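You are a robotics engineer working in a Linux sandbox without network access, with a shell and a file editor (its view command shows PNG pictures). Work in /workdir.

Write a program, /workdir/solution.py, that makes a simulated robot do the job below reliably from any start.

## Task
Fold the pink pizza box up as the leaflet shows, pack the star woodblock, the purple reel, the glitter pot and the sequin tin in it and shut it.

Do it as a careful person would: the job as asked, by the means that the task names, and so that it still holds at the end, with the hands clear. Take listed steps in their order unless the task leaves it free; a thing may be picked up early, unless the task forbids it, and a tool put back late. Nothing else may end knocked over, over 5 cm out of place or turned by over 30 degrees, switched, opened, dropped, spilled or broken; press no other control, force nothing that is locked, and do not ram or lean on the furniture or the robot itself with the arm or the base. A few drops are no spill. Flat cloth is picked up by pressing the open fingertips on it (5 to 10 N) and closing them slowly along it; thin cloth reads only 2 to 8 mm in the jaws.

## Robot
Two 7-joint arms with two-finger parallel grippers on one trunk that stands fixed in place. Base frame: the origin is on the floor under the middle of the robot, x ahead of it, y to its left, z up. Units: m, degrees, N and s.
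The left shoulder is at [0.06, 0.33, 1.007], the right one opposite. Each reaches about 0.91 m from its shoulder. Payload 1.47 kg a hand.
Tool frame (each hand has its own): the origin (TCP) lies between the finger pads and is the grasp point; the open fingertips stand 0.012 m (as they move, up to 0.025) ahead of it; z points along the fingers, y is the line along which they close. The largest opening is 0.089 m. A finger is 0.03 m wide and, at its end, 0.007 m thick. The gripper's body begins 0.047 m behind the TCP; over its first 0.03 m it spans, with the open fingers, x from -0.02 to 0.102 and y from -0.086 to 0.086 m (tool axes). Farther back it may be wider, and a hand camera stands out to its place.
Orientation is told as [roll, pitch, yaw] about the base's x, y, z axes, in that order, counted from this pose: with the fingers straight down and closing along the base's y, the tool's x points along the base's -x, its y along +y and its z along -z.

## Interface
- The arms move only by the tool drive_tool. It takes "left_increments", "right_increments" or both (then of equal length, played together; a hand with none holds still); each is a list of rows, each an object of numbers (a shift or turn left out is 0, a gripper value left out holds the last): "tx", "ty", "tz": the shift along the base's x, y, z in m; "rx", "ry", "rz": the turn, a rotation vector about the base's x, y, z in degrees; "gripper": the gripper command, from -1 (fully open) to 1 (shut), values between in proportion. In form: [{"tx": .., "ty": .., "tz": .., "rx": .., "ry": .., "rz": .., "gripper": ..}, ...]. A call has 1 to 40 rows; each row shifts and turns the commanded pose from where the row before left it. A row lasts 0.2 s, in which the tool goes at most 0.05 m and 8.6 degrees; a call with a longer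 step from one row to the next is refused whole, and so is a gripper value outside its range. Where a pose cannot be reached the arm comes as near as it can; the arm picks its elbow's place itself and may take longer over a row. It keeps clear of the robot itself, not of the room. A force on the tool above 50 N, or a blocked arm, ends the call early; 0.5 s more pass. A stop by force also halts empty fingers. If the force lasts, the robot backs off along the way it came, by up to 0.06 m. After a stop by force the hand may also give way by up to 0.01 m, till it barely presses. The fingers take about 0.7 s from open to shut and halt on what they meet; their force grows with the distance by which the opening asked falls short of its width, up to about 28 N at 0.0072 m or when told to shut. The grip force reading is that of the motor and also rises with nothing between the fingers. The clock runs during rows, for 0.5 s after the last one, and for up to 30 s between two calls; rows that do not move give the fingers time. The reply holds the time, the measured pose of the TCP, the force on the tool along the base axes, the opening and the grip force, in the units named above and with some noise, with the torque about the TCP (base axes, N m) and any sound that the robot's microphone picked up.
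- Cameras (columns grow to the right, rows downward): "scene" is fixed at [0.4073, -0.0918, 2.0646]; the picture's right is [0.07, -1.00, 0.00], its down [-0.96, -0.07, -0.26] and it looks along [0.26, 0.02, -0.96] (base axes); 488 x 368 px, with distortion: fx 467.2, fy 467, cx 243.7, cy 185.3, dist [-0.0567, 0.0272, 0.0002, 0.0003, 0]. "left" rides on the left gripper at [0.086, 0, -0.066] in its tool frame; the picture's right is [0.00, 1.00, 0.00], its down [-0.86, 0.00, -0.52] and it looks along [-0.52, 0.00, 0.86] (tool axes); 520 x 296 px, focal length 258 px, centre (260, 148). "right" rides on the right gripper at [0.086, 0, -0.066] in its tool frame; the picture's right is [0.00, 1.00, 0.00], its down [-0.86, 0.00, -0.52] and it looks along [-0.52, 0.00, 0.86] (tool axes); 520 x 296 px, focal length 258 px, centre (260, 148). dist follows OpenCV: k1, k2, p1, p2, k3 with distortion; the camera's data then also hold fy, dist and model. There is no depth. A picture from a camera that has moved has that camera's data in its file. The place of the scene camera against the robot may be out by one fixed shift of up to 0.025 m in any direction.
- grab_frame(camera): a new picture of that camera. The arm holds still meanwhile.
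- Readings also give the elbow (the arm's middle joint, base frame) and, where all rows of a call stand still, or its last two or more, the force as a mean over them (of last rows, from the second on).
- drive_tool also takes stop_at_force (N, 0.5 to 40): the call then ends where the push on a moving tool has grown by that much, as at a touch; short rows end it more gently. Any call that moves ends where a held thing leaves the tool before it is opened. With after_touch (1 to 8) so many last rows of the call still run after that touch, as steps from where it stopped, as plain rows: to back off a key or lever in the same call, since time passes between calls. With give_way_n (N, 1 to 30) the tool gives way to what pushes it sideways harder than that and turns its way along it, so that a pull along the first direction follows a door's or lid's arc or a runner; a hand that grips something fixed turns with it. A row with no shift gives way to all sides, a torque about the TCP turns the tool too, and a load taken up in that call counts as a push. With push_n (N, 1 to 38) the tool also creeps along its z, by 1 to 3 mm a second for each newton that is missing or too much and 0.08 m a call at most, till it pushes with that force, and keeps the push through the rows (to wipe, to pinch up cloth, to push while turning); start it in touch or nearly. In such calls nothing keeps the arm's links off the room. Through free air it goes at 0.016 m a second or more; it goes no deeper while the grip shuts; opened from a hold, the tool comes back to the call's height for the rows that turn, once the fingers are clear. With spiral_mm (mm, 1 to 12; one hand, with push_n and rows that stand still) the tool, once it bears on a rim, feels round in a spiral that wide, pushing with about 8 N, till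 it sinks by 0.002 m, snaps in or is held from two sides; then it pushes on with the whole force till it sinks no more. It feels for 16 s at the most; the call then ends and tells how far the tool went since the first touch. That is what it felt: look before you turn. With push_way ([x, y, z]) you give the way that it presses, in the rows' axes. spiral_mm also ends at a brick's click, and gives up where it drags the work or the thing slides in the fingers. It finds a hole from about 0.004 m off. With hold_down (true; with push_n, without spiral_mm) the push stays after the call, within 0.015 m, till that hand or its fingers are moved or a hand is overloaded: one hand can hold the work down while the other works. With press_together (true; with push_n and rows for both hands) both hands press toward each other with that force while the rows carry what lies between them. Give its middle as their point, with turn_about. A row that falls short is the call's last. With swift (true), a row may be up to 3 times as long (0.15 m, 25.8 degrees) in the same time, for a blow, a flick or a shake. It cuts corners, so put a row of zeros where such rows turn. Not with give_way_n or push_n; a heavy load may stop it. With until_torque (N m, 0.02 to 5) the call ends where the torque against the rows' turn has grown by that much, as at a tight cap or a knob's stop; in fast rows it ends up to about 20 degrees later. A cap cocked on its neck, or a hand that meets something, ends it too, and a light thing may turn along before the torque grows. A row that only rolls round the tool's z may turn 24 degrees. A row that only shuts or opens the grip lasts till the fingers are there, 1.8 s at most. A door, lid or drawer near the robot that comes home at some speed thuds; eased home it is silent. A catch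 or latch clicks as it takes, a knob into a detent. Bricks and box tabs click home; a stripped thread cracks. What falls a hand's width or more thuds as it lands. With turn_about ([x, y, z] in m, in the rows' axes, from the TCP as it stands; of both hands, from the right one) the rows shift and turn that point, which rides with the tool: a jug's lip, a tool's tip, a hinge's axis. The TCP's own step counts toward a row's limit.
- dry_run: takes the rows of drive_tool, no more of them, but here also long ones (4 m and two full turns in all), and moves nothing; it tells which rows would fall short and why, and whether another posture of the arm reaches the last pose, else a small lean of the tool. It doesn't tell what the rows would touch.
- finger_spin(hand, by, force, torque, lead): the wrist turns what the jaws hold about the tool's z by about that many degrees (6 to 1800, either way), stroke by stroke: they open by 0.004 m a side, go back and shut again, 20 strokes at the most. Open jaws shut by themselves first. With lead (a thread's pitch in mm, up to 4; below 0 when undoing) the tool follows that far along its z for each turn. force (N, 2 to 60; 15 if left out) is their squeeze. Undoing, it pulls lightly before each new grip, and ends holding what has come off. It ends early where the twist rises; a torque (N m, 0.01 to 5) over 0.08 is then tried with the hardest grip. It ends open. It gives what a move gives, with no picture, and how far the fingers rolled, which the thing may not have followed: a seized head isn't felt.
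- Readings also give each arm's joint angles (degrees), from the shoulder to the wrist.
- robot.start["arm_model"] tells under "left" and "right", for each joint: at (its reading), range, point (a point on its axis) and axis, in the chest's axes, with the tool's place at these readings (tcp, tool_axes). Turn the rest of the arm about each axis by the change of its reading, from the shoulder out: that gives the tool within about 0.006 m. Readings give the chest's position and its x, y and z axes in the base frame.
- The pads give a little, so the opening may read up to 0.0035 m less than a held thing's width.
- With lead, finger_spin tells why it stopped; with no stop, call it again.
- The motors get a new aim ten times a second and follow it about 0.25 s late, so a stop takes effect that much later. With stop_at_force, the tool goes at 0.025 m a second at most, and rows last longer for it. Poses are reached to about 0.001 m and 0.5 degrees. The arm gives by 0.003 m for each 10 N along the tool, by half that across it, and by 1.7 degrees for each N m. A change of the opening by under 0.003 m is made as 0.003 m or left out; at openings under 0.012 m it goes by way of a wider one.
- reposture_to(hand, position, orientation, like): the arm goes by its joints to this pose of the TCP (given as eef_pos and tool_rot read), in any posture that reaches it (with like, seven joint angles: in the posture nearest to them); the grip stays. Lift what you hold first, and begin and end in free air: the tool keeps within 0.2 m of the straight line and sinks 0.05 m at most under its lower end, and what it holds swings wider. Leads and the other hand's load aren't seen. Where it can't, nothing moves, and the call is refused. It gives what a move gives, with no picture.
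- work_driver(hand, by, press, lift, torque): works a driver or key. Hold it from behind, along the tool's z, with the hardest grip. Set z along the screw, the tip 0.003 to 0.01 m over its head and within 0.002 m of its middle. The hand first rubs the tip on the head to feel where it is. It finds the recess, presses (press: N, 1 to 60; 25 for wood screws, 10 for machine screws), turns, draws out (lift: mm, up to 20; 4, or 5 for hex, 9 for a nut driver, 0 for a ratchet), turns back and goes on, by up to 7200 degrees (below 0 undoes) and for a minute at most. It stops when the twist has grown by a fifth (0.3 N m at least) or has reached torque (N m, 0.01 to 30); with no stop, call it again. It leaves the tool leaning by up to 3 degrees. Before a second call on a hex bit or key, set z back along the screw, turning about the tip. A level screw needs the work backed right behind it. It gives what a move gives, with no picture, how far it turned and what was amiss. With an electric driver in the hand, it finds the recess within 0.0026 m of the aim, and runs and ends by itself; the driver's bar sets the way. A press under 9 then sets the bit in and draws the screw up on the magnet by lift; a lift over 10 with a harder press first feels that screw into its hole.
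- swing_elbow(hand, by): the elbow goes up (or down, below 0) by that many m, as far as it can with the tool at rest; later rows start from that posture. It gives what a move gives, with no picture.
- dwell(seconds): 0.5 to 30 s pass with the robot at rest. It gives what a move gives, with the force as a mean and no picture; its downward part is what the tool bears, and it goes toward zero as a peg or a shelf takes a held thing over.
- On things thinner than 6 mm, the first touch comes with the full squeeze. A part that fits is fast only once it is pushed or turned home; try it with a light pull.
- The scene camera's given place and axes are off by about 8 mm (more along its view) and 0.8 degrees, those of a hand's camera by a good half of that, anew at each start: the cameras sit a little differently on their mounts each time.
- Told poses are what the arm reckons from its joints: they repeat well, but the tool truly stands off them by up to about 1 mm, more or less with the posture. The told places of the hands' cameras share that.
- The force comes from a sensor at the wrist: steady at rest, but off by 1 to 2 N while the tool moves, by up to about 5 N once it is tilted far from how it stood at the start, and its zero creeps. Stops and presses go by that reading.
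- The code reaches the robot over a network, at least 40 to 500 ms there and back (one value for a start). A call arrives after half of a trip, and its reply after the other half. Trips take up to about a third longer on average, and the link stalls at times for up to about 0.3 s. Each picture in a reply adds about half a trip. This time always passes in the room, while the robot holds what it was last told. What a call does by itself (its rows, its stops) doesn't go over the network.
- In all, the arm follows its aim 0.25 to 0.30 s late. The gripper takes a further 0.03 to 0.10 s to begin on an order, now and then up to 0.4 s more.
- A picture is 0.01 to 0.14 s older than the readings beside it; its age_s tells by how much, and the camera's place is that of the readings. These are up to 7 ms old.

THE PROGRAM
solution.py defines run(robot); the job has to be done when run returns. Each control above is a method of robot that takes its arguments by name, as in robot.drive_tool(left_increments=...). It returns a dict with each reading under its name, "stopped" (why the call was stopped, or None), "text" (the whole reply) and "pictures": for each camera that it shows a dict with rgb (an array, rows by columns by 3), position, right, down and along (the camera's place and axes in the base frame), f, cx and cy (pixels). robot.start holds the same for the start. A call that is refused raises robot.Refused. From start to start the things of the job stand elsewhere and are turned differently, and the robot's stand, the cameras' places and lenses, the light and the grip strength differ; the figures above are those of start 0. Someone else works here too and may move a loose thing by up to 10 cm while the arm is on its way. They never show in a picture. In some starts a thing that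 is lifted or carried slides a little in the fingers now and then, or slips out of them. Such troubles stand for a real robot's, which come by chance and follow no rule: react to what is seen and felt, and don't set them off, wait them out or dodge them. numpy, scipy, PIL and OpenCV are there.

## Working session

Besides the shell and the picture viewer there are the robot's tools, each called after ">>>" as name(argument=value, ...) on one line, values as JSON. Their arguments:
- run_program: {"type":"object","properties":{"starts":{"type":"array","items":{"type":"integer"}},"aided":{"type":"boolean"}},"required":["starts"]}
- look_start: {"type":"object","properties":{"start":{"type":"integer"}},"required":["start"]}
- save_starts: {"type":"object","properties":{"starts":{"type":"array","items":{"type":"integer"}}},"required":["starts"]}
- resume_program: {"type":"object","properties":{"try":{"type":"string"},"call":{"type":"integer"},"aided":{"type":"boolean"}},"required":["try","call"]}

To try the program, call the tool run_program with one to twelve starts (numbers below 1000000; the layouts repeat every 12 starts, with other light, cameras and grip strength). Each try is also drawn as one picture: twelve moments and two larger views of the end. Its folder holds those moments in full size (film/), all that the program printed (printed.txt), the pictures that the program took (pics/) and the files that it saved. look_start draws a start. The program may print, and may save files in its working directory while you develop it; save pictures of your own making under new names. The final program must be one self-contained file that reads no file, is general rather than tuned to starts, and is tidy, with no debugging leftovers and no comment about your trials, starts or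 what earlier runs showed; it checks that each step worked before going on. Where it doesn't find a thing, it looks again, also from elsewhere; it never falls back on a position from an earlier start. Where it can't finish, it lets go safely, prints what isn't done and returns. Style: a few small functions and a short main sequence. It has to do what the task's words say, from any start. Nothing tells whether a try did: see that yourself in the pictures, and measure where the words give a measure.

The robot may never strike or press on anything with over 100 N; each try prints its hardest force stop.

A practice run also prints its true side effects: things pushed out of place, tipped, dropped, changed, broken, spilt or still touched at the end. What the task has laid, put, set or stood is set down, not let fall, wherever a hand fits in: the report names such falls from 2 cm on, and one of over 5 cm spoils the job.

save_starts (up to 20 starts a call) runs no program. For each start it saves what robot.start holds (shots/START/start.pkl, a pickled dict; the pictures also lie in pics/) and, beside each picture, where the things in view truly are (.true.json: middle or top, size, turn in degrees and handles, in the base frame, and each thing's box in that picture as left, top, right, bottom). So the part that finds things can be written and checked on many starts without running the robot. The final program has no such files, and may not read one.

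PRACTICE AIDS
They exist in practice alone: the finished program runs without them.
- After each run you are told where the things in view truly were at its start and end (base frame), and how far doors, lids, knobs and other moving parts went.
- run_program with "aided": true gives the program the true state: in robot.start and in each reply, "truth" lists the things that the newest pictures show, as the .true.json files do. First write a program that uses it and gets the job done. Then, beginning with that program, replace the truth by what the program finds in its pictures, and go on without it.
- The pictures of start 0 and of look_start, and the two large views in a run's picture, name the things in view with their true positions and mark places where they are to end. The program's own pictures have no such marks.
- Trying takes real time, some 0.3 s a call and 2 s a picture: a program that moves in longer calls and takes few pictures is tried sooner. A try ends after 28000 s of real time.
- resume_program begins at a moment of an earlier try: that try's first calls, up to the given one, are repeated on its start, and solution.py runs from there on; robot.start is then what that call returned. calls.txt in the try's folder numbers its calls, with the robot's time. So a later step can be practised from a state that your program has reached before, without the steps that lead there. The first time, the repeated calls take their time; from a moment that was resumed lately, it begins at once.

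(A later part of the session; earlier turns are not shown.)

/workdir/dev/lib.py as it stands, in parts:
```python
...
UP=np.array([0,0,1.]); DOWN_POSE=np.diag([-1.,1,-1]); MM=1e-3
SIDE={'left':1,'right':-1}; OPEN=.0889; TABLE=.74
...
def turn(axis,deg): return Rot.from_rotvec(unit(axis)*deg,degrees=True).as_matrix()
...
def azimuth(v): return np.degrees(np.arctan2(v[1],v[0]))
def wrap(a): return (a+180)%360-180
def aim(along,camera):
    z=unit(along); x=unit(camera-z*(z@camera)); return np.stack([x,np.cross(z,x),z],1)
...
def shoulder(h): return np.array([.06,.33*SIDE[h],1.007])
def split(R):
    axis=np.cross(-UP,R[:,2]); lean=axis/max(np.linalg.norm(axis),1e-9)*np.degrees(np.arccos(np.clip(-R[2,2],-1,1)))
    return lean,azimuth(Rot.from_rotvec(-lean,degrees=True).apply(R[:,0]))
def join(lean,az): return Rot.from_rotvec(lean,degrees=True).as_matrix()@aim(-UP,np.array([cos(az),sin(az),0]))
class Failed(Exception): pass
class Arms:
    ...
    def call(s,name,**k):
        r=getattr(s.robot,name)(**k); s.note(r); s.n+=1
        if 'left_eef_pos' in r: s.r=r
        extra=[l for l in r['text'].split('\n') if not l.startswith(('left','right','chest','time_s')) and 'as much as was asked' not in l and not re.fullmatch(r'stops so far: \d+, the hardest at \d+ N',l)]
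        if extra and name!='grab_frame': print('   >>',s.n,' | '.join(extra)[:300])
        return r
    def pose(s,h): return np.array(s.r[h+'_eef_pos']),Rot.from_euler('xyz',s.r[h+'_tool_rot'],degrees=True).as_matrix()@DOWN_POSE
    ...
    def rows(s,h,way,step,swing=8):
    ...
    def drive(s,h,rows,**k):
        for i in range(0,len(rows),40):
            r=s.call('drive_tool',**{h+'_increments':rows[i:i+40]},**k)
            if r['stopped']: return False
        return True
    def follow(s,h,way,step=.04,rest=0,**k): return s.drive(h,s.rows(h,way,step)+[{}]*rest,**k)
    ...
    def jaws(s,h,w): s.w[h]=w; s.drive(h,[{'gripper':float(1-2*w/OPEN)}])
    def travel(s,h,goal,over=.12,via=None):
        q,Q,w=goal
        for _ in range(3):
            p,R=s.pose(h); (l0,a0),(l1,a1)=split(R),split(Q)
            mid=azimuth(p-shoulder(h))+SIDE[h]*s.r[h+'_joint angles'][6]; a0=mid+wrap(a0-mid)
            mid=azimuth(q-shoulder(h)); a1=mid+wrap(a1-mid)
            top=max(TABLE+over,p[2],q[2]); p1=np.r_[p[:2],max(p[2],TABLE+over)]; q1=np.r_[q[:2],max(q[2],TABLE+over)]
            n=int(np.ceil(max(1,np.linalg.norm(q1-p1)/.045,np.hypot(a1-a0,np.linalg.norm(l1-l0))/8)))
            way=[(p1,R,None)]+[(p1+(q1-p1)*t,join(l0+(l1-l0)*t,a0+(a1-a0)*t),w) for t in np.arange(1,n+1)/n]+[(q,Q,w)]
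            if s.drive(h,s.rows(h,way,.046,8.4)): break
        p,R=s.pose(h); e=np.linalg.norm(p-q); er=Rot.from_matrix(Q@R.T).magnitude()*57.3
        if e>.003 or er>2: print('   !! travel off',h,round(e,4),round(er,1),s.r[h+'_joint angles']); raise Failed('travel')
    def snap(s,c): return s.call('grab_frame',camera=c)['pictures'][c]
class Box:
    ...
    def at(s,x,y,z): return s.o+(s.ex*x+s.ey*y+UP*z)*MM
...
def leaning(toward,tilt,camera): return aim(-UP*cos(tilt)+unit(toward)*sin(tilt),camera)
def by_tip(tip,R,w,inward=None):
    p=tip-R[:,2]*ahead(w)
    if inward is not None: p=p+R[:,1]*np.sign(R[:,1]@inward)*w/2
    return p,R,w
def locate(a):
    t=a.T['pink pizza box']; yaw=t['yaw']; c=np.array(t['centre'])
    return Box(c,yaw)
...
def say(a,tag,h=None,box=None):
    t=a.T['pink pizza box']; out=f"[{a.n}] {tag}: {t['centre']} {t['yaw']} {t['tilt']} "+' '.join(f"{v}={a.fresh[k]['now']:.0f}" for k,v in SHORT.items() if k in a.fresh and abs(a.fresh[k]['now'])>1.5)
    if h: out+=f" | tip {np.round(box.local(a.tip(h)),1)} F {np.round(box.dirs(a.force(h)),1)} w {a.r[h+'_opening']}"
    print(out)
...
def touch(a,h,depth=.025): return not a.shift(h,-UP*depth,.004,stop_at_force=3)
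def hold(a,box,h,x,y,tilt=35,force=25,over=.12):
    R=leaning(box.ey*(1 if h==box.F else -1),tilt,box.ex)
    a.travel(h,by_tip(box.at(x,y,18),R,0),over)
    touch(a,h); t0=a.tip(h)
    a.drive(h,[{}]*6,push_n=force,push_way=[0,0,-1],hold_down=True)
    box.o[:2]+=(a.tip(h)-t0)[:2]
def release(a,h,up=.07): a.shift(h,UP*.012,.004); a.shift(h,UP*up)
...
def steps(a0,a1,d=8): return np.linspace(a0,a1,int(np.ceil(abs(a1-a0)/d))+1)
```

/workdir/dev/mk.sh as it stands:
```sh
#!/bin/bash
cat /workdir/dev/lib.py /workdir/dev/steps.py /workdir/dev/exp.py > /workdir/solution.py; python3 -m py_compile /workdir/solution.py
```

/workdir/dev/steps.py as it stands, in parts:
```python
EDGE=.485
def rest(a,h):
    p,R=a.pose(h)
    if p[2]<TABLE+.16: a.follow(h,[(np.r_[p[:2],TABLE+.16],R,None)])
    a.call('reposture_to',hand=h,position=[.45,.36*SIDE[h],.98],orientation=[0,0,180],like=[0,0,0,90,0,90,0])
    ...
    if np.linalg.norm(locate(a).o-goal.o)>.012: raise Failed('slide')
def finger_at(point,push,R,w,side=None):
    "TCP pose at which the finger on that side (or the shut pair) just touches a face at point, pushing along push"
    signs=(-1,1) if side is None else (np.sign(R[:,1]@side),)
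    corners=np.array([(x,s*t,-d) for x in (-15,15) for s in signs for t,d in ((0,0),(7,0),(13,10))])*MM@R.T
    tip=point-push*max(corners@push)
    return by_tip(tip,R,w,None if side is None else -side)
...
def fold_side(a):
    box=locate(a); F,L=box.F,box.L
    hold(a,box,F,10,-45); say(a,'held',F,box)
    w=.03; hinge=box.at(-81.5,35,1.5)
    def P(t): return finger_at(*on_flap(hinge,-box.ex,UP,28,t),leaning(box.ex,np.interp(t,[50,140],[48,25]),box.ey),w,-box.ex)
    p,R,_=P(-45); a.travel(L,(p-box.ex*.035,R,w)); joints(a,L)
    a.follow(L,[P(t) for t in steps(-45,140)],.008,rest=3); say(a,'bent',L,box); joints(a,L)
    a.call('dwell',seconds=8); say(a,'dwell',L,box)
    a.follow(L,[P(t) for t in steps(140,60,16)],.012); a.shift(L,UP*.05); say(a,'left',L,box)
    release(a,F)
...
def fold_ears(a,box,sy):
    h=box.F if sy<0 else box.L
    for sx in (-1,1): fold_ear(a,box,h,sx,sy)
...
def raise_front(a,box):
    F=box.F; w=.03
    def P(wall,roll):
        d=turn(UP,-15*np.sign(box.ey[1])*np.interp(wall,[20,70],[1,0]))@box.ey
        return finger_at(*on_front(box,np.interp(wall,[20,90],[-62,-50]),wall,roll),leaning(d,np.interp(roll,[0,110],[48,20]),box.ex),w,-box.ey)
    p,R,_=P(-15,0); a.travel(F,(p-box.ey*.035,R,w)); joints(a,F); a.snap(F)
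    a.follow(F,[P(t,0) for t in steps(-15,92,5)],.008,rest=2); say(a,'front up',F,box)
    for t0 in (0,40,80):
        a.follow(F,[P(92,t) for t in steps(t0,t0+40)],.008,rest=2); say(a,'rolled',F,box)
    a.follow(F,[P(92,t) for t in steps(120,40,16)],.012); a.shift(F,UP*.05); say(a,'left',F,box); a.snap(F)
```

```bash
cd /workdir && python3 - <<'E'
s=open('dev/lib.py').read()
i=s.index("    def travel("); j=s.index("    def snap(")
s=s[:i]+'''    def travel(s,h,goal,over=.12):
        q,Q,w=goal; p,R=s.pose(h)
        p1=np.r_[p[:2],max(p[2],TABLE+over)]; q1=np.r_[q[:2],max(q[2],TABLE+over)]
        swing=Rot.from_matrix(Q@R.T).magnitude()
        way=[(p1,R,w)]
        if swing>np.radians(25) or np.linalg.norm(q1-p1)>.25:
            if p1[2]>p[2] or (w is not None and w!=s.w[h]): s.follow(h,way)
            rpy=Rot.from_matrix(Q@DOWN_POSE).as_euler('xyz',degrees=True)
            s.call('reposture_to',hand=h,position=q1.tolist(),orientation=rpy.tolist(),like=[float(azimuth(q-shoulder(h))),20,0,110,0,70,0]); way=[]
        low=np.r_[q[:2],min(q1[2],max(q[2]+.02,TABLE+.06))]
        s.follow(h,way+[(q1,Q,w),(low,Q,w)])
        if low[2]>q[2] and not s.follow(h,[goal],.005,stop_at_force=10): raise Failed('blocked')
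        p,R=s.pose(h); e=np.linalg.norm(p-q); er=Rot.from_matrix(Q@R.T).magnitude()*57.3
        if e>.003 or er>2: print('   !! travel off',h,round(e,4),round(er,1),s.r[h+'_joint angles']); raise Failed('travel')
'''+s[j:]
open('dev/lib.py','w').write(s)
s=open('dev/steps.py').read()
i=s.index("def rest("); j=s.index("def finger_at(")
s=s[:i]+'''def rest(a,h): a.travel(h,(np.array([.45,.36*SIDE[h],.98]),join(np.zeros(3),0),None),.16)
def joints(a,h): print('      joints',h,a.r[h+'_joint angles'])
def drag(a,goal,step=.005,force=10):
    box=locate(a); h='left' if box.o[1]>0 else 'right'
    R=leaning(box.o-shoulder(h)-UP*(box.o-shoulder(h))[2],10,box.ex)
    a.travel(h,by_tip(box.at(0,10,15),R,0)); touch(a,h)
    a.drive(h,[{}]*5+a.rows(h,[(a.pose(h)[0]+np.r_[goal-box.o[:2],0],R,None)],step),push_n=force,push_way=[0,0,-1])
    release(a,h); say(a,'dragged'); print('   goal',goal); rest(a,h)
def carry(a,h,goal,wall=-1):
    box=locate(a)
    R=aim(-UP,-box.ey); g=np.array([wall*82.5,45,16])
    a.travel(h,by_tip(box.at(g[0]+wall*3,g[1],g[2]+3),R,.045))
    a.follow(h,[by_tip(box.at(*g),R,.02)]); a.jaws(h,0); say(a,'gripped',h,box)
    p,R=a.pose(h); com=box.at(0,70,0); com1=goal.at(0,70,0); d=wrap(goal.yaw-box.yaw)
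    if abs(d)>90:
        s=np.sign(box.ey[1]); d=d if d*s>0 else d+360*s
    way=[]
    for t in np.linspace(0,1,int(max(abs(d)/5,np.linalg.norm(com1-com)/.012))+2):
        Q=turn(UP,d*t); way.append((com+(com1-com)*t+Q@(p-com)+UP*.003,Q@R,None))
    way.append((way[-1][0]-UP*.003,way[-1][1],None))
    a.follow(h,way); say(a,'carried',h,goal); a.jaws(h,.045); release(a,h); say(a,'put',h,goal)
    if np.linalg.norm(locate(a).o-goal.o)>.012: raise Failed('carry')
'''+s[j:]
s=s.replace("np.interp(wall,[20,90],[-62,-50])","np.interp(wall,[20,90],[-70,-50])")
open('dev/steps.py','w').write(s)
E
cat > dev/exp.py <<'E'
def run(robot):
    a=Arms(robot)
    for h in SIDE: rest(a,h)
    drag(a,np.array([EDGE+.07,.07]))
    fold_side(a); box=locate(a); rest(a,box.L)
    carry(a,box.F,Box([EDGE+.04,-.07],0)); rest(a,box.F)
    fold_side(a); box=locate(a); rest(a,box.F)
    hold(a,box,box.L,15,30); box=locate(a); say(a,'held',box.L,box)
    fold_ears(a,box,-1); a.snap('scene')
    raise_front(a,box); a.snap('scene')
E
bash dev/mk.sh
```

```text
(no output)
```

>>> run_program(starts=[1], aided=true)

```text
start 1: the program crashed; ended at 49 s after 24 calls; force stops 0; side effects: kit box is still touched; kit box right side is still touched; picture: runs/019_start1/film.png
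truly, at the start (base frame, m): pink pizza box middle [0.639, 0.068, 0.741], turned -179.0 degrees; star woodblock middle [0.714, 0.363, 0.752], turned -156.0 degrees; pink pizza box inside top [0.639, 0.066, 0.743], turned -179.0 degrees; purple reel middle [0.757, 0.292, 0.75], turned -75.0 degrees; glitter pot middle [0.816, 0.082, 0.752], turned -32.0 degrees; sequin tin middle [0.772, -0.332, 0.75], turned -131.0 degrees; pink pizza box inner wall middle [0.636, 0.218, 0.741], turned to 0.0 degrees (shut 90.0, open 0.0); pink pizza box wall top middle [0.636, 0.196, 0.741], turned to 0.0 degrees (shut 90.0, open 0.0); pink pizza box front wall middle [0.637, 0.174, 0.741], turned to -0.0 degrees (shut 90.0, open 0.0); pink pizza box right front ear middle [0.536, 0.173, 0.741], turned to 0.0 degrees (shut 90.0, open 0.0); pink pizza box right back ear middle [0.541, -0.039, 0.741], turned to 0.0 degrees (shut 90.0, open 0.0); pink pizza box left front ear middle [0.737, 0.177, 0.741], turned to 0.0 degrees (shut 90.0, open 0.0); pink pizza box right lid wing middle [0.552, -0.143, 0.741], turned to 0.0 degrees (shut 90.0, open 0.0); pink pizza box right side middle [0.538, 0.066, 0.741], turned to 0.0 degrees (shut 90.0, open 0.0); pink pizza box lid middle [0.643, -0.138, 0.741], turned to 0.0 degrees (shut 90.0, open 0.0); pink pizza box back wall middle [0.641, -0.038, 0.741], turned to -0.0 degrees (shut 90.0, open 0.0)
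truly, at the end (base frame, m): pink pizza box middle [0.569, 0.067, 0.742], turned -176.0 degrees; star woodblock middle [0.714, 0.363, 0.752], turned -156.0 degrees; pink pizza box inside top [0.569, 0.066, 0.743], turned -176.0 degrees; purple reel middle [0.757, 0.292, 0.75], turned -75.0 degrees; glitter pot middle [0.816, 0.082, 0.752], turned -32.0 degrees; sequin tin middle [0.772, -0.332, 0.75], turned -131.0 degrees; pink pizza box right side middle [0.468, 0.06, 0.741], turned to -0.2 degrees (shut 90.0, open 0.0); pink pizza box front wall middle [0.561, 0.173, 0.742], turned to 0.2 degrees (shut 90.0, open 0.0); pink pizza box wall top middle [0.56, 0.195, 0.742], turned to -0.0 degrees (shut 90.0, open 0.0); pink pizza box right back ear middle [0.476, -0.044, 0.742], turned to 0.6 degrees (shut 90.0, open 0.0); pink pizza box inner wall middle [0.558, 0.217, 0.742], turned to -0.0 degrees (shut 90.0, open 0.0); pink pizza box left front ear middle [0.661, 0.181, 0.742], turned to 0.2 degrees (shut 90.0, open 0.0); pink pizza box left side middle [0.669, 0.074, 0.742], turned to 0.0 degrees (shut 90.0, open 0.0); pink pizza box right front ear middle [0.461, 0.167, 0.741], turned to 0.0 degrees (shut 90.0, open 0.0); pink pizza box back wall middle [0.576, -0.038, 0.742], turned to -0.0 degrees (shut 90.0, open 0.0); pink pizza box right lid wing middle [0.492, -0.148, 0.742], turned to 0.0 degrees (shut 90.0, open 0.0)
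truly, parts that move: pink pizza box inner wall turns from 90 (shut) to 0 (open) degrees: 0 at the start, 0 to 0 on the way, -0 at the end; pink pizza box wall top turns from 90 (shut) to 0 (open) degrees: 0 at the start, 0 to 0 on the way, -0 at the end; pink pizza box front wall turns from 90 (shut) to 0 (open) degrees: -0 at the start, -0 to 0.2 on the way, 0.2 at the end; pink pizza box right front ear turns from 90 (shut) to 0 (open) degrees: 0 at the start, 0 to 0 on the way, 0 at the end; pink pizza box right back ear turns from 90 (shut) to 0 (open) degrees: 0 at the start, 0 to 0.6 on the way, 0.6 at the end; pink pizza box left front ear turns from 90 (shut) to 0 (open) degrees: 0 at the start, 0 to 0.2 on the way, 0.2 at the end; pink pizza box right lid wing turns from 90 (shut) to 0 (open) degrees: 0 at the start, 0 to 0 on the way, 0 at the end; pink pizza box right side turns from 90 (shut) to 0 (open) degrees: 0 at the start, -0.2 to 0 on the way, -0.2 at the end
[12] dragged: [0.567, 0.068, 0.742] -176.0 0 
   goal [0.555 0.07 ]
[20] held: [0.568, 0.068, 0.741] -176.0 0  | tip [ 10.6 -44.7   4.4] F [-9.  -5.4 24.4] w 0.0
Traceback (most recent call last):
  File "solution.py", line 174, in run
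    fold_side(a); box=locate(a); rest(a,box.L)
    ~~~~~~~~~^^^
  File "solution.py", line 141, in fold_side
    p,R,_=P(-45); a.travel(L,(p-box.ex*.035,R,w)); joints(a,L)
                  ~~~~~~~~^^^^^^^^^^^^^^^^^^^^^^^
  File "solution.py", line 68, in travel
    if low[2]>q[2] and not s.follow(h,[goal],.005,stop_at_force=10): raise Failed('blocked')
                                                                     ^^^^^^^^^^^^^^^^^^^^^^^
<run_path>.Failed: blocked
```

```bash
cd /workdir && python3 - <<'E'
s=open('dev/steps.py').read()
s=s.replace("w=.03; hinge=box.at(-81.5,35,1.5)","w=.036; hinge=box.at(-81.5,35,1.5)").replace("P(-45); a.travel(L,(p-box.ex*.035,R,w))","P(-33); a.travel(L,(p-box.ex*.03,R,w))").replace("steps(-45,140)","steps(-33,140)")
s=s.replace("F=box.F; w=.03","F=box.F; w=.036").replace("np.r_[goal-box.o[:2],0]","np.r_[goal-box.o[:2],0]*1.16")
open('dev/steps.py','w').write(s)
E
bash dev/mk.sh
```

```text
(no output)
```

>>> run_program(starts=[1], aided=true)

```text
start 1: the program crashed; ended at 122 s after 54 calls; force stops 0; side effects: kit box is still touched; picture: runs/020_start1/film.png
truly, at the start (base frame, m): pink pizza box middle [0.639, 0.068, 0.741], turned -179.0 degrees; star woodblock middle [0.714, 0.363, 0.752], turned -156.0 degrees; pink pizza box inside top [0.639, 0.066, 0.743], turned -179.0 degrees; purple reel middle [0.757, 0.292, 0.75], turned -75.0 degrees; glitter pot middle [0.816, 0.082, 0.752], turned -32.0 degrees; sequin tin middle [0.772, -0.332, 0.75], turned -131.0 degrees; pink pizza box inner wall middle [0.636, 0.218, 0.741], turned to 0.0 degrees (shut 90.0, open 0.0); pink pizza box wall top middle [0.636, 0.196, 0.741], turned to 0.0 degrees (shut 90.0, open 0.0);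 pink pizza box front wall middle [0.637, 0.174, 0.741], turned to -0.0 degrees (shut 90.0, open 0.0); pink pizza box right front ear middle [0.536, 0.173, 0.741], turned to 0.0 degrees (shut 90.0, open 0.0); pink pizza box right back ear middle [0.541, -0.039, 0.741], turned to 0.0 degrees (shut 90.0, open 0.0); pink pizza box left front ear middle [0.737, 0.177, 0.741], turned to 0.0 degrees (shut 90.0, open 0.0); pink pizza box right lid wing middle [0.552, -0.143, 0.741], turned to 0.0 degrees (shut 90.0, open 0.0); pink pizza box right side middle [0.538, 0.066, 0.741], turned to 0.0 degrees (shut 90.0, open 0.0); pink pizza box lid middle [0.643, -0.138, 0.741], turned to 0.0 degrees (shut 90.0, open 0.0); pink pizza box back wall middle [0.641, -0.038, 0.741], turned to -0.0 degrees (shut 90.0, open 0.0)
truly, at the end (base frame, m): pink pizza box middle [0.526, -0.07, 0.741], turned 0.0 degrees; star woodblock middle [0.714, 0.363, 0.752], turned -156.0 degrees; pink pizza box inside top [0.526, -0.068, 0.743], turned 0.0 degrees; purple reel middle [0.757, 0.292, 0.75], turned -75.0 degrees; glitter pot middle [0.816, 0.082, 0.752], turned -32.0 degrees; sequin tin middle [0.772, -0.332, 0.75], turned -131.0 degrees; pink pizza box front wall middle [0.526, -0.175, 0.742], turned to 0.2 degrees (shut 90.0, open 0.0); pink pizza box wall top middle [0.526, -0.198, 0.742], turned to 0.0 degrees (shut 90.0, open 0.0); pink pizza box right front ear middle [0.613, -0.176, 0.76], turned to 0.0 degrees (shut 90.0, open 0.0); pink pizza box inner wall middle [0.526, -0.22, 0.742], turned to 0.0 degrees (shut 90.0, open 0.0); pink pizza box right side middle [0.613, -0.069, 0.76], turned to 73.3 degrees (shut 90.0, open 0.0); pink pizza box left front ear middle [0.426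, -0.176, 0.742], turned to 0.3 degrees (shut 90.0, open 0.0); pink pizza box left side middle [0.425, -0.07, 0.742], turned to 0.4 degrees (shut 90.0, open 0.0); pink pizza box back wall middle [0.526, 0.036, 0.741], turned to 0.0 degrees (shut 90.0, open 0.0); pink pizza box right back ear middle [0.613, 0.036, 0.76], turned to 0.0 degrees (shut 90.0, open 0.0); pink pizza box left back ear middle [0.426, 0.035, 0.742], turned to 0.0 degrees (shut 90.0, open 0.0)
truly, parts that move: pink pizza box inner wall turns from 90 (shut) to 0 (open) degrees: 0 at the start, 0 to 0 on the way, 0 at the end; pink pizza box wall top turns from 90 (shut) to 0 (open) degrees: 0 at the start, 0 to 0 on the way, 0 at the end; pink pizza box front wall turns from 90 (shut) to 0 (open) degrees: -0 at the start, -0 to 0.2 on the way, 0.2 at the end; pink pizza box right front ear turns from 90 (shut) to 0 (open) degrees: 0 at the start, 0 to 0 on the way, 0 at the end; pink pizza box right back ear turns from 90 (shut) to 0 (open) degrees: 0 at the start, 0 to 0 on the way, 0 at the end; pink pizza box left front ear turns from 90 (shut) to 0 (open) degrees: 0 at the start, 0 to 0.3 on the way, 0.3 at the end; pink pizza box right lid wing turns from 90 (shut) to 0 (open) degrees: 0 at the start, 0 to 0.1 on the way, 0.1 at the end; pink pizza box right side turns from 90 (shut) to 0 (open) degrees: 0 at the start, 0 to 123.7 on the way, 73.3 at the end
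[12] dragged: [0.553, 0.069, 0.741] -176.0 0 
   goal [0.555 0.07 ]
[20] held: [0.555, 0.068, 0.741] -176.0 0  | tip [ 10.8 -45.2   4.2] F [-8.4 -5.7 25.8] w 0.0
      joints right [90.8, 45.8, -20.8, 127.6, 78.5, -31.2, 83.0]
[25] bent: [0.56, 0.068, 0.741] -175.0 0 Rs=123 | tip [-43.8  35.1  33.5] F [-3.3 -0.   4.2] w 0.0365
      joints right [40.2, 43.8, 15.2, 87.3, 133.9, -40.5, -10.9]
[26] dwell: [0.56, 0.068, 0.741] -175.0 0 Rs=124 | tip [-43.6  35.2  33.4] F [-2.7 -0.3  3.7] w 0.036
[28] left: [0.56, 0.068, 0.741] -175.0 0 Rs=73 | tip [-85.7  35.7  82.4] F [-0.2 -1.  -1.7] w 0.036
[39] gripped: [0.556, 0.068, 0.741] -175.0 0 Rs=90 | tip [-82.   44.8  18. ] F [ 1.3 -0.2  2.3] w 0.0029
[40] carried: [0.526, -0.07, 0.741] 0.0 0 Rs=90 | tip [82.5 44.2 18.2] F [-0.2 -0.8  2.1] w 0.0029
[43] put: [0.525, -0.07, 0.742] 0.0 0 Rs=73 | tip [ 81.6  45.2 100. ] F [ 0.3 -0.4 -0.6] w 0.0448
[52] held: [0.526, -0.07, 0.741] 0.0 0 Rs=73 | tip [ 10.1 -45.3   4.4] F [-8.7 -3.2 24.4] w 0.0
Traceback (most recent call last):
  File "solution.py", line 176, in run
    fold_side(a); box=locate(a); rest(a,box.F)
    ~~~~~~~~~^^^
  File "solution.py", line 141, in fold_side
    p,R,_=P(-33); a.travel(L,(p-box.ex*.03,R,w)); joints(a,L)
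                  ~~~~~~~~^^^^^^^^^^^^^^^^^^^^^^
  File "solution.py", line 65, in travel
    s.call('reposture_to',hand=h,position=q1.tolist(),orientation=rpy.tolist(),like=[float(azimuth(q-shoulder(h))),20,0,110,0,70,0]); way=[]
    ~~~~~~^^^^^^^^^^^^^^^^^^^^^^^^^^^^^^^^^^^^^^^^^^^^^^^^^^^^^^^^^^^^^^^^^^^^^^^^^^^^^^^^^^^^^^^^^^^^^^^^^^^^^^^^^^^^^^^^^^^^^^^^^^
  File "solution.py", line 26, in call
    r=getattr(s.robot,name)(**k); s.note(r); s.n+=1
Refused: it found no way there; nothing moved
```

```bash
cd /workdir && ls runs | tail -2 && ls runs/020_start1/film
```

```text
019_start1
020_start1
00_0s.png
01_10s.png
02_15s.png
03_31s.png
04_44s.png
05_60s.png
06_69s.png
07_80s.png
08_91s.png
09_105s.png
10_111s.png
11_122s.png
```

View /workdir/runs/020_start1/film.png

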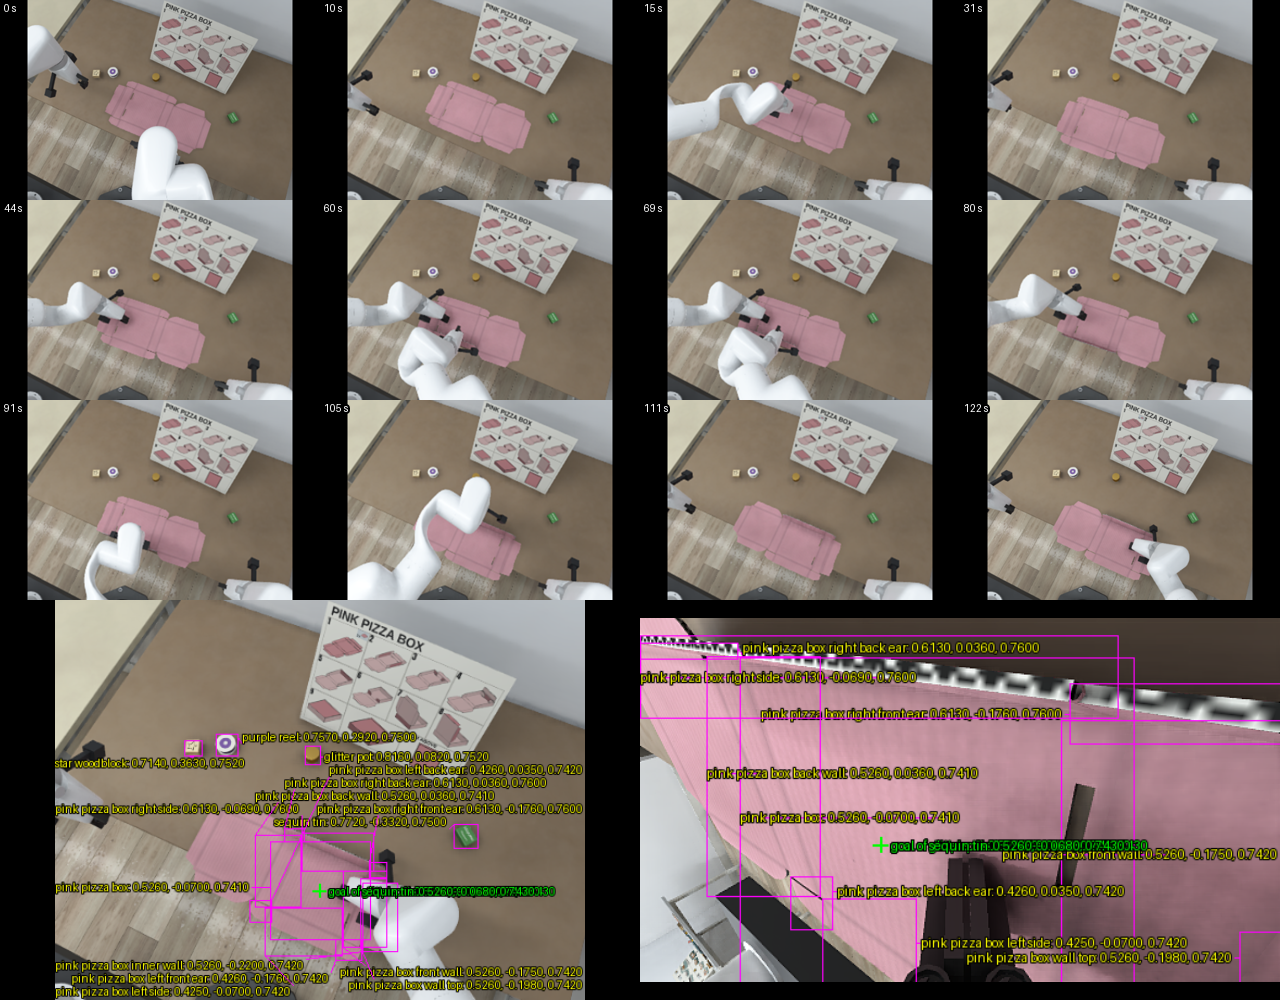

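```bash
cd /workdir && cat > dev/exp.py <<'E'
def run(robot):
    a=Arms(robot)
    for h in SIDE: rest(a,h)
    drag(a,np.array([EDGE+.08,.07]))
    fold_side(a); box=locate(a); rest(a,box.L)
    carry(a,box.F,Box([EDGE+.085,-.07],0)); rest(a,box.F)
    fold_side(a); box=locate(a); rest(a,box.L)
    carry(a,box.F,Box([EDGE+.035,-.07],0)); box=locate(a); rest(a,box.F)
    hold(a,box,box.L,15,30); box=locate(a); say(a,'held',box.L,box)
    fold_ears(a,box,-1); a.snap('scene')
    raise_front(a,box); a.snap('scene')
E
bash dev/mk.sh
```

```text
(no output)
```

>>> run_program(starts=[1], aided=true)

```text
start 1: the program crashed; ended at 118 s after 54 calls; force stops 0; side effects: kit box is still touched; picture: runs/021_start1/film.png
truly, at the start (base frame, m): pink pizza box middle [0.639, 0.068, 0.741], turned -179.0 degrees; star woodblock middle [0.714, 0.363, 0.752], turned -156.0 degrees; pink pizza box inside top [0.639, 0.066, 0.743], turned -179.0 degrees; purple reel middle [0.757, 0.292, 0.75], turned -75.0 degrees; glitter pot middle [0.816, 0.082, 0.752], turned -32.0 degrees; sequin tin middle [0.772, -0.332, 0.75], turned -131.0 degrees; pink pizza box inner wall middle [0.636, 0.218, 0.741], turned to 0.0 degrees (shut 90.0, open 0.0); pink pizza box wall top middle [0.636, 0.196, 0.741], turned to 0.0 degrees (shut 90.0, open 0.0); pink pizza box front wall middle [0.637, 0.174, 0.741], turned to -0.0 degrees (shut 90.0, open 0.0); pink pizza box right front ear middle [0.536, 0.173, 0.741], turned to 0.0 degrees (shut 90.0, open 0.0); pink pizza box right back ear middle [0.541, -0.039, 0.741], turned to 0.0 degrees (shut 90.0, open 0.0); pink pizza box left front ear middle [0.737, 0.177, 0.741], turned to 0.0 degrees (shut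 90.0, open 0.0); pink pizza box right lid wing middle [0.552, -0.143, 0.741], turned to 0.0 degrees (shut 90.0, open 0.0); pink pizza box right side middle [0.538, 0.066, 0.741], turned to 0.0 degrees (shut 90.0, open 0.0); pink pizza box lid middle [0.643, -0.138, 0.741], turned to 0.0 degrees (shut 90.0, open 0.0); pink pizza box back wall middle [0.641, -0.038, 0.741], turned to -0.0 degrees (shut 90.0, open 0.0)
truly, at the end (base frame, m): pink pizza box middle [0.573, -0.069, 0.741], turned 0.0 degrees; star woodblock middle [0.714, 0.363, 0.752], turned -156.0 degrees; pink pizza box inside top [0.573, -0.067, 0.743], turned 0.0 degrees; purple reel middle [0.757, 0.292, 0.75], turned -75.0 degrees; glitter pot middle [0.831, 0.067, 0.752], turned -4.0 degrees; sequin tin middle [0.772, -0.332, 0.75], turned -131.0 degrees; pink pizza box front wall middle [0.574, -0.175, 0.742], turned to 0.0 degrees (shut 90.0, open 0.0); pink pizza box wall top middle [0.574, -0.197, 0.742], turned to 0.0 degrees (shut 90.0, open 0.0); pink pizza box right front ear middle [0.661, -0.175, 0.76], turned to 0.0 degrees (shut 90.0, open 0.0); pink pizza box inner wall middle [0.574, -0.219, 0.742], turned to 0.0 degrees (shut 90.0, open 0.0); pink pizza box right side middle [0.66, -0.068, 0.76], turned to 72.7 degrees (shut 90.0, open 0.0); pink pizza box left front ear middle [0.473, -0.176, 0.742], turned to 0.2 degrees (shut 90.0, open 0.0); pink pizza box left side middle [0.473, -0.069, 0.742], turned to 0.1 degrees (shut 90.0, open 0.0); pink pizza box back wall middle [0.573, 0.037, 0.742], turned to 0.0 degrees (shut 90.0, open 0.0); pink pizza box right back ear middle [0.66, 0.036, 0.759], turned to 0.0 degrees (shut 90.0, open 0.0); pink pizza box left back ear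 middle [0.472, 0.035, 0.742], turned to 0.0 degrees (shut 90.0, open 0.0)
truly, parts that move: pink pizza box inner wall turns from 90 (shut) to 0 (open) degrees: 0 at the start, 0 to 0 on the way, 0 at the end; pink pizza box wall top turns from 90 (shut) to 0 (open) degrees: 0 at the start, 0 to 0 on the way, 0 at the end; pink pizza box front wall turns from 90 (shut) to 0 (open) degrees: -0 at the start, -0 to -0 on the way, 0 at the end; pink pizza box right front ear turns from 90 (shut) to 0 (open) degrees: 0 at the start, 0 to 0 on the way, 0 at the end; pink pizza box right back ear turns from 90 (shut) to 0 (open) degrees: 0 at the start, 0 to 0 on the way, 0 at the end; pink pizza box left front ear turns from 90 (shut) to 0 (open) degrees: 0 at the start, 0 to 0.2 on the way, 0.2 at the end; pink pizza box right lid wing turns from 90 (shut) to 0 (open) degrees: 0 at the start, 0 to 0 on the way, 0 at the end; pink pizza box right side turns from 90 (shut) to 0 (open) degrees: 0 at the start, 0 to 123 on the way, 72.7 at the end
[12] dragged: [0.565, 0.068, 0.742] -176.0 0 
   goal [0.565 0.07 ]
[20] held: [0.566, 0.068, 0.741] -176.0 0  | tip [ 10.9 -45.3   4.4] F [-9.8 -5.2 25.7] w 0.0
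      joints right [91.4, 46.8, -23.2, 127.7, 75.5, -29.7, 85.8]
[25] bent: [0.571, 0.067, 0.741] -175.0 0 Rs=122 | tip [-44.1  34.3  33.9] F [-3.3 -0.4  4.2] w 0.0365
      joints right [39.1, 45.1, 15.6, 84.8, 134.3, -41.1, -12.8]
[26] dwell: [0.572, 0.067, 0.741] -175.0 0 Rs=123 | tip [-43.8  34.4  33.7] F [-2.7 -0.6  3.8] w 0.0365
[28] left: [0.572, 0.067, 0.741] -175.0 0 Rs=73 | tip [-85.   35.7  82.5] F [ 0.2 -1.  -2. ] w 0.036
[39] gripped: [0.566, 0.068, 0.741] -175.0 0 Rs=90 | tip [-82.8  45.   17.2] F [ 0.  -0.4  2.7] w 0.0029
[40] carried: [0.572, -0.07, 0.742] 0.0 0 Rs=90 | tip [83.  44.7 17.3] F [0.3 0.4 2.8] w 0.0029
[43] put: [0.571, -0.07, 0.742] 0.0 0 Rs=73 | tip [ 82.6  45.5 100. ] F [ 0.5  0.1 -0.5] w 0.0448
[52] held: [0.573, -0.069, 0.741] 0.0 0 Rs=73 | tip [ 10.  -45.9   4.6] F [-8.8 -3.8 26.8] w 0.0
Traceback (most recent call last):
  File "solution.py", line 176, in run
    fold_side(a); box=locate(a); rest(a,box.L)
    ~~~~~~~~~^^^
  File "solution.py", line 141, in fold_side
    p,R,_=P(-33); a.travel(L,(p-box.ex*.03,R,w)); joints(a,L)
                  ~~~~~~~~^^^^^^^^^^^^^^^^^^^^^^
  File "solution.py", line 65, in travel
    s.call('reposture_to',hand=h,position=q1.tolist(),orientation=rpy.tolist(),like=[float(azimuth(q-shoulder(h))),20,0,110,0,70,0]); way=[]
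    ~~~~~~^^^^^^^^^^^^^^^^^^^^^^^^^^^^^^^^^^^^^^^^^^^^^^^^^^^^^^^^^^^^^^^^^^^^^^^^^^^^^^^^^^^^^^^^^^^^^^^^^^^^^^^^^^^^^^^^^^^^^^^^^^
  File "solution.py", line 26, in call
    r=getattr(s.robot,name)(**k); s.note(r); s.n+=1
Refused: it found no way there; nothing moved
```

```bash
cd /workdir && python3 - <<'E'
s=open('dev/lib.py').read()
i=s.index("    def travel("); j=s.index("    def snap(")
s=s[:i]+'''    def travel(s,h,goal,over=.12):
        q,Q,w=goal; low=np.r_[q[:2],max(q[2],min(TABLE+over,max(q[2]+.015,TABLE+.055)))]
        for _ in range(3):
            p,R=s.pose(h); (l0,a0),(l1,a1)=split(R),split(Q)
            mid=azimuth(p-shoulder(h)); a0=mid+wrap(a0-mid)
            mid=azimuth(q-shoulder(h)); a1=mid+wrap(a1-mid)
            p1=np.r_[p[:2],max(p[2],TABLE+over)]; q1=np.r_[q[:2],max(q[2],TABLE+over)]
            n=int(np.ceil(max(1,np.linalg.norm(q1-p1)/.045,np.hypot(a1-a0,np.linalg.norm(l1-l0))/8)))
            way=[(p1,R,None)]+[(p1+(q1-p1)*t,join(l0+(l1-l0)*t,a0+(a1-a0)*t),w) for t in np.arange(1,n+1)/n]+[(low,Q,w)]
            if s.drive(h,s.rows(h,way,.046,8.4)): break
        if low[2]>q[2] and not s.follow(h,[goal],.005,stop_at_force=10): raise Failed('blocked')
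        p,R=s.pose(h); e=np.linalg.norm(p-q); er=Rot.from_matrix(Q@R.T).magnitude()*57.3
        if e>.003 or er>2: print('   !! travel off',h,round(e,4),round(er,1),s.r[h+'_joint angles']); raise Failed('travel')
'''+s[j:]
open('dev/lib.py','w').write(s)
s=open('dev/steps.py').read()
i=s.index("def rest("); j=s.index("def joints(")
s=s[:i]+'''def rest(a,h):
    p,R=a.pose(h); home=np.array([.45,.36*SIDE[h],.98])
    if p[2]<TABLE+.14: a.follow(h,[(np.r_[p[:2],TABLE+.15],R,None)])
    try: a.call('reposture_to',hand=h,position=home.tolist(),orientation=[0,0,180],like=[0,0,0,110,0,70,0])
    except a.robot.Refused:
        print('   rest refused',h); a.travel(h,(home,join(np.zeros(3),0),None),.15)
'''+s[j:]
open('dev/steps.py','w').write(s)
E
cat > dev/exp.py <<'E'
def run(robot):
    a=Arms(robot); a.snap('scene'); box=locate(a); rest(a,box.F)
    fold_side(a); box=locate(a); rest(a,box.L)
    carry(a,box.F,Box([EDGE+.035,-.07],0)); box=locate(a); rest(a,box.F)
    hold(a,box,box.L,15,30); box=locate(a); say(a,'held',box.L,box)
    fold_ears(a,box,-1); a.snap('scene')
    raise_front(a,box); a.snap('scene')
E
bash dev/mk.sh; sed -n 40,54p runs/021_start1/calls.txt | tr '\n' ';'
```

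```text
40 95.9 s drive_tool;41 97.4 s drive_tool;42 99.0 s drive_tool;43 100.2 s drive_tool;44 101.2 s drive_tool;45 104.8 s reposture_to;46 106.0 s drive_tool;47 107.4 s drive_tool;48 109.2 s reposture_to;49 110.7 s drive_tool;50 112.5 s drive_tool;51 114.4 s drive_tool;52 116.4 s drive_tool;53 117.6 s drive_tool;
```

>>> resume_program(try="021_start1", call=46, aided=true)

```text
start 1: the program ran to its end; ended at 235 s after 52 calls; force stops 0; side effects: kit box is still touched; picture: runs/022_start1/film.png
truly, at the start (base frame, m): pink pizza box middle [0.639, 0.068, 0.741], turned -179.0 degrees; star woodblock middle [0.714, 0.363, 0.752], turned -156.0 degrees; pink pizza box inside top [0.639, 0.066, 0.743], turned -179.0 degrees; purple reel middle [0.757, 0.292, 0.75], turned -75.0 degrees; glitter pot middle [0.816, 0.082, 0.752], turned -32.0 degrees; sequin tin middle [0.772, -0.332, 0.75], turned -131.0 degrees; pink pizza box inner wall middle [0.636, 0.218, 0.741], turned to 0.0 degrees (shut 90.0, open 0.0); pink pizza box wall top middle [0.636, 0.196, 0.741], turned to 0.0 degrees (shut 90.0, open 0.0); pink pizza box front wall middle [0.637, 0.174, 0.741], turned to -0.0 degrees (shut 90.0, open 0.0); pink pizza box right front ear middle [0.536, 0.173, 0.741], turned to 0.0 degrees (shut 90.0, open 0.0); pink pizza box right back ear middle [0.541, -0.039, 0.741], turned to 0.0 degrees (shut 90.0, open 0.0); pink pizza box left front ear middle [0.737, 0.177, 0.741], turned to 0.0 degrees (shut 90.0, open 0.0); pink pizza box right lid wing middle [0.552, -0.143, 0.741], turned to 0.0 degrees (shut 90.0, open 0.0); pink pizza box right side middle [0.538, 0.066, 0.741], turned to 0.0 degrees (shut 90.0, open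 0.0); pink pizza box lid middle [0.643, -0.138, 0.741], turned to 0.0 degrees (shut 90.0, open 0.0); pink pizza box back wall middle [0.641, -0.038, 0.741], turned to -0.0 degrees (shut 90.0, open 0.0)
truly, at the end (base frame, m): pink pizza box middle [0.524, -0.075, 0.741], turned -1.0 degrees; star woodblock middle [0.714, 0.363, 0.752], turned -156.0 degrees; pink pizza box inside top [0.524, -0.073, 0.743], turned -1.0 degrees; purple reel middle [0.757, 0.292, 0.75], turned -75.0 degrees; glitter pot middle [0.831, 0.067, 0.752], turned -4.0 degrees; sequin tin middle [0.772, -0.332, 0.75], turned -131.0 degrees; pink pizza box back wall middle [0.526, 0.031, 0.742], turned to 0.1 degrees (shut 90.0, open 0.0); pink pizza box right side middle [0.616, -0.076, 0.758], turned to 59.7 degrees (shut 90.0, open 0.0); pink pizza box right back ear middle [0.617, 0.029, 0.758], turned to 0.0 degrees (shut 90.0, open 0.0); pink pizza box inner wall middle [0.523, -0.181, 0.8], turned to 1.4 degrees (shut 90.0, open 0.0); pink pizza box left side middle [0.433, -0.073, 0.758], turned to 60.3 degrees (shut 90.0, open 0.0); pink pizza box left front ear middle [0.453, -0.158, 0.77], turned to 86.4 degrees (shut 90.0, open 0.0); pink pizza box left back ear middle [0.435, 0.032, 0.758], turned to 0.0 degrees (shut 90.0, open 0.0); pink pizza box wall top middle [0.523, -0.18, 0.778], turned to 23.2 degrees (shut 90.0, open 0.0); pink pizza box front wall middle [0.523, -0.171, 0.758], turned to 61.6 degrees (shut 90.0, open 0.0); pink pizza box right front ear middle [0.594, -0.161, 0.77], turned to 85.2 degrees (shut 90.0, open 0.0)
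truly, parts that move: pink pizza box inner wall turns from 90 (shut) to 0 (open) degrees: 0 at the start, 0 to 11.7 on the way, 1.4 at the end; pink pizza box wall top turns from 90 (shut) to 0 (open) degrees: 0 at the start, 0 to 49.6 on the way, 23.2 at the end; pink pizza box front wall turns from 90 (shut) to 0 (open) degrees: -0 at the start, -0 to 110.2 on the way, 61.6 at the end; pink pizza box right front ear turns from 90 (shut) to 0 (open) degrees: 0 at the start, 0 to 159.9 on the way, 85.2 at the end; pink pizza box right back ear turns from 90 (shut) to 0 (open) degrees: 0 at the start, 0 to 0 on the way, 0 at the end; pink pizza box left front ear turns from 90 (shut) to 0 (open) degrees: 0 at the start, 0 to 163.2 on the way, 86.4 at the end; pink pizza box right lid wing turns from 90 (shut) to 0 (open) degrees: 0 at the start, 0 to 0 on the way, 0 at the end; pink pizza box right side turns from 90 (shut) to 0 (open) degrees: 0 at the start, 0 to 123 on the way, 59.7 at the end
[6] held: [0.573, -0.069, 0.741] 0.0 0 Rs=73 | tip [ 10.1 -45.5   4.8] F [-8.9 -3.5 25.1] w 0.0
      joints left [-63.4, -59.0, 124.0, 136.0, 15.6, -7.3, 157.1]
[9] bent: [0.578, -0.069, 0.741] 0.0 0 Ls=127 Rs=73 | tip [-43.3  34.8  32.2] F [-4.9  1.1  2.9] w 0.0365
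      joints left [-99.3, -35.4, 140.5, 118.8, 10.2, 15.7, 130.8]
[10] dwell: [0.578, -0.069, 0.741] 0.0 0 Ls=128 Rs=73 | tip [-43.1  34.8  32.1] F [-4.6  1.1  2.6] w 0.0365
[12] left: [0.578, -0.069, 0.741] 0.0 0 Ls=75 Rs=73 | tip [-85.6  35.5  83.5] F [-2.3  0.1 -1.7] w 0.036
[20] gripped: [0.572, -0.07, 0.741] -1.0 0 Ls=90 Rs=73 | tip [-82.1  45.1  17.6] F [-0.2 -0.8  2. ] w 0.0029
[21] carried: [0.519, -0.072, 0.742] 0.0 0 Ls=90 Rs=73 | tip [-82.7  44.9  17.3] F [-0.5 -0.4  0.2] w 0.0029
[24] put: [0.519, -0.072, 0.742] 0.0 0 Ls=75 Rs=73 | tip [-82.6  44.6  99.2] F [-0.3 -0.3 -0.2] w 0.0448
[30] held: [0.522, -0.074, 0.741] 0.0 0 Ls=75 Rs=73 | tip [14.  29.9  4.3] F [-6.4  5.9 24.6] w 0.0
[33] ear bent: [0.523, -0.074, 0.741] 0.0 0 Ls=68 Rs=73 Lfe=163 | tip [-66.4 -57.1  19.9] F [ 0.1 -0.3  0.4] w 0.0
[35] ear: [0.523, -0.075, 0.741] -1.0 0 Ls=68 Rs=73 Lfe=86 | tip [-50.8 -91.4  70.3] F [-0.4 -0.5  0.2] w 0.0
[38] ear bent: [0.524, -0.075, 0.741] -1.0 0 Ls=68 Rs=68 Lfe=86 Rfe=160 | tip [ 66.4 -57.8  20.5] F [-0.6 -0.9  0.5] w 0.0
[40] ear: [0.524, -0.075, 0.741] -1.0 0 Ls=68 Rs=68 Lfe=86 Rfe=86 | tip [ 49.9 -92.2  69.1] F [-0.2 -0.9  0.3] w 0.0
      joints right [-37.8, 21.8, 27.1, 142.9, 71.6, 40.6, -73.2]
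[45] front up: [0.524, -0.075, 0.741] -1.0 0 Ls=68 Rs=68 Lfe=88 Rfe=88 fw=86 top=7 in=6 | tip [-51.1 -74.2  85.7] F [-1.2 -2.1  0.1] w 0.0365
[46] rolled: [0.524, -0.075, 0.741] -1.0 0 Ls=67 Rs=67 Lfe=119 Rfe=117 fw=99 top=12 in=9 | tip [-48.9 -52.2  78.5] F [-1.  -2.5  3.6] w 0.036
[47] rolled: [0.524, -0.075, 0.741] -1.0 0 Ls=65 Rs=64 Lfe=150 Rfe=148 fw=108 top=25 in=12 | tip [-48.4 -40.1  61.3] F [ 0.8 -2.9  4.6] w 0.0368
[48] rolled: [0.524, -0.075, 0.741] -1.0 0 Ls=61 Rs=61 Lfe=150 Rfe=149 fw=110 top=50 in=11 | tip [-49.5 -36.8  41.8] F [ 1.  -2.9  4.9] w 0.0376
[50] left: [0.524, -0.075, 0.741] -1.0 0 Ls=60 Rs=60 Lfe=87 Rfe=85 fw=62 top=23 | tip [-53.2 -52.7 123.1] F [-1.  -0.4  0.4] w 0.036
```

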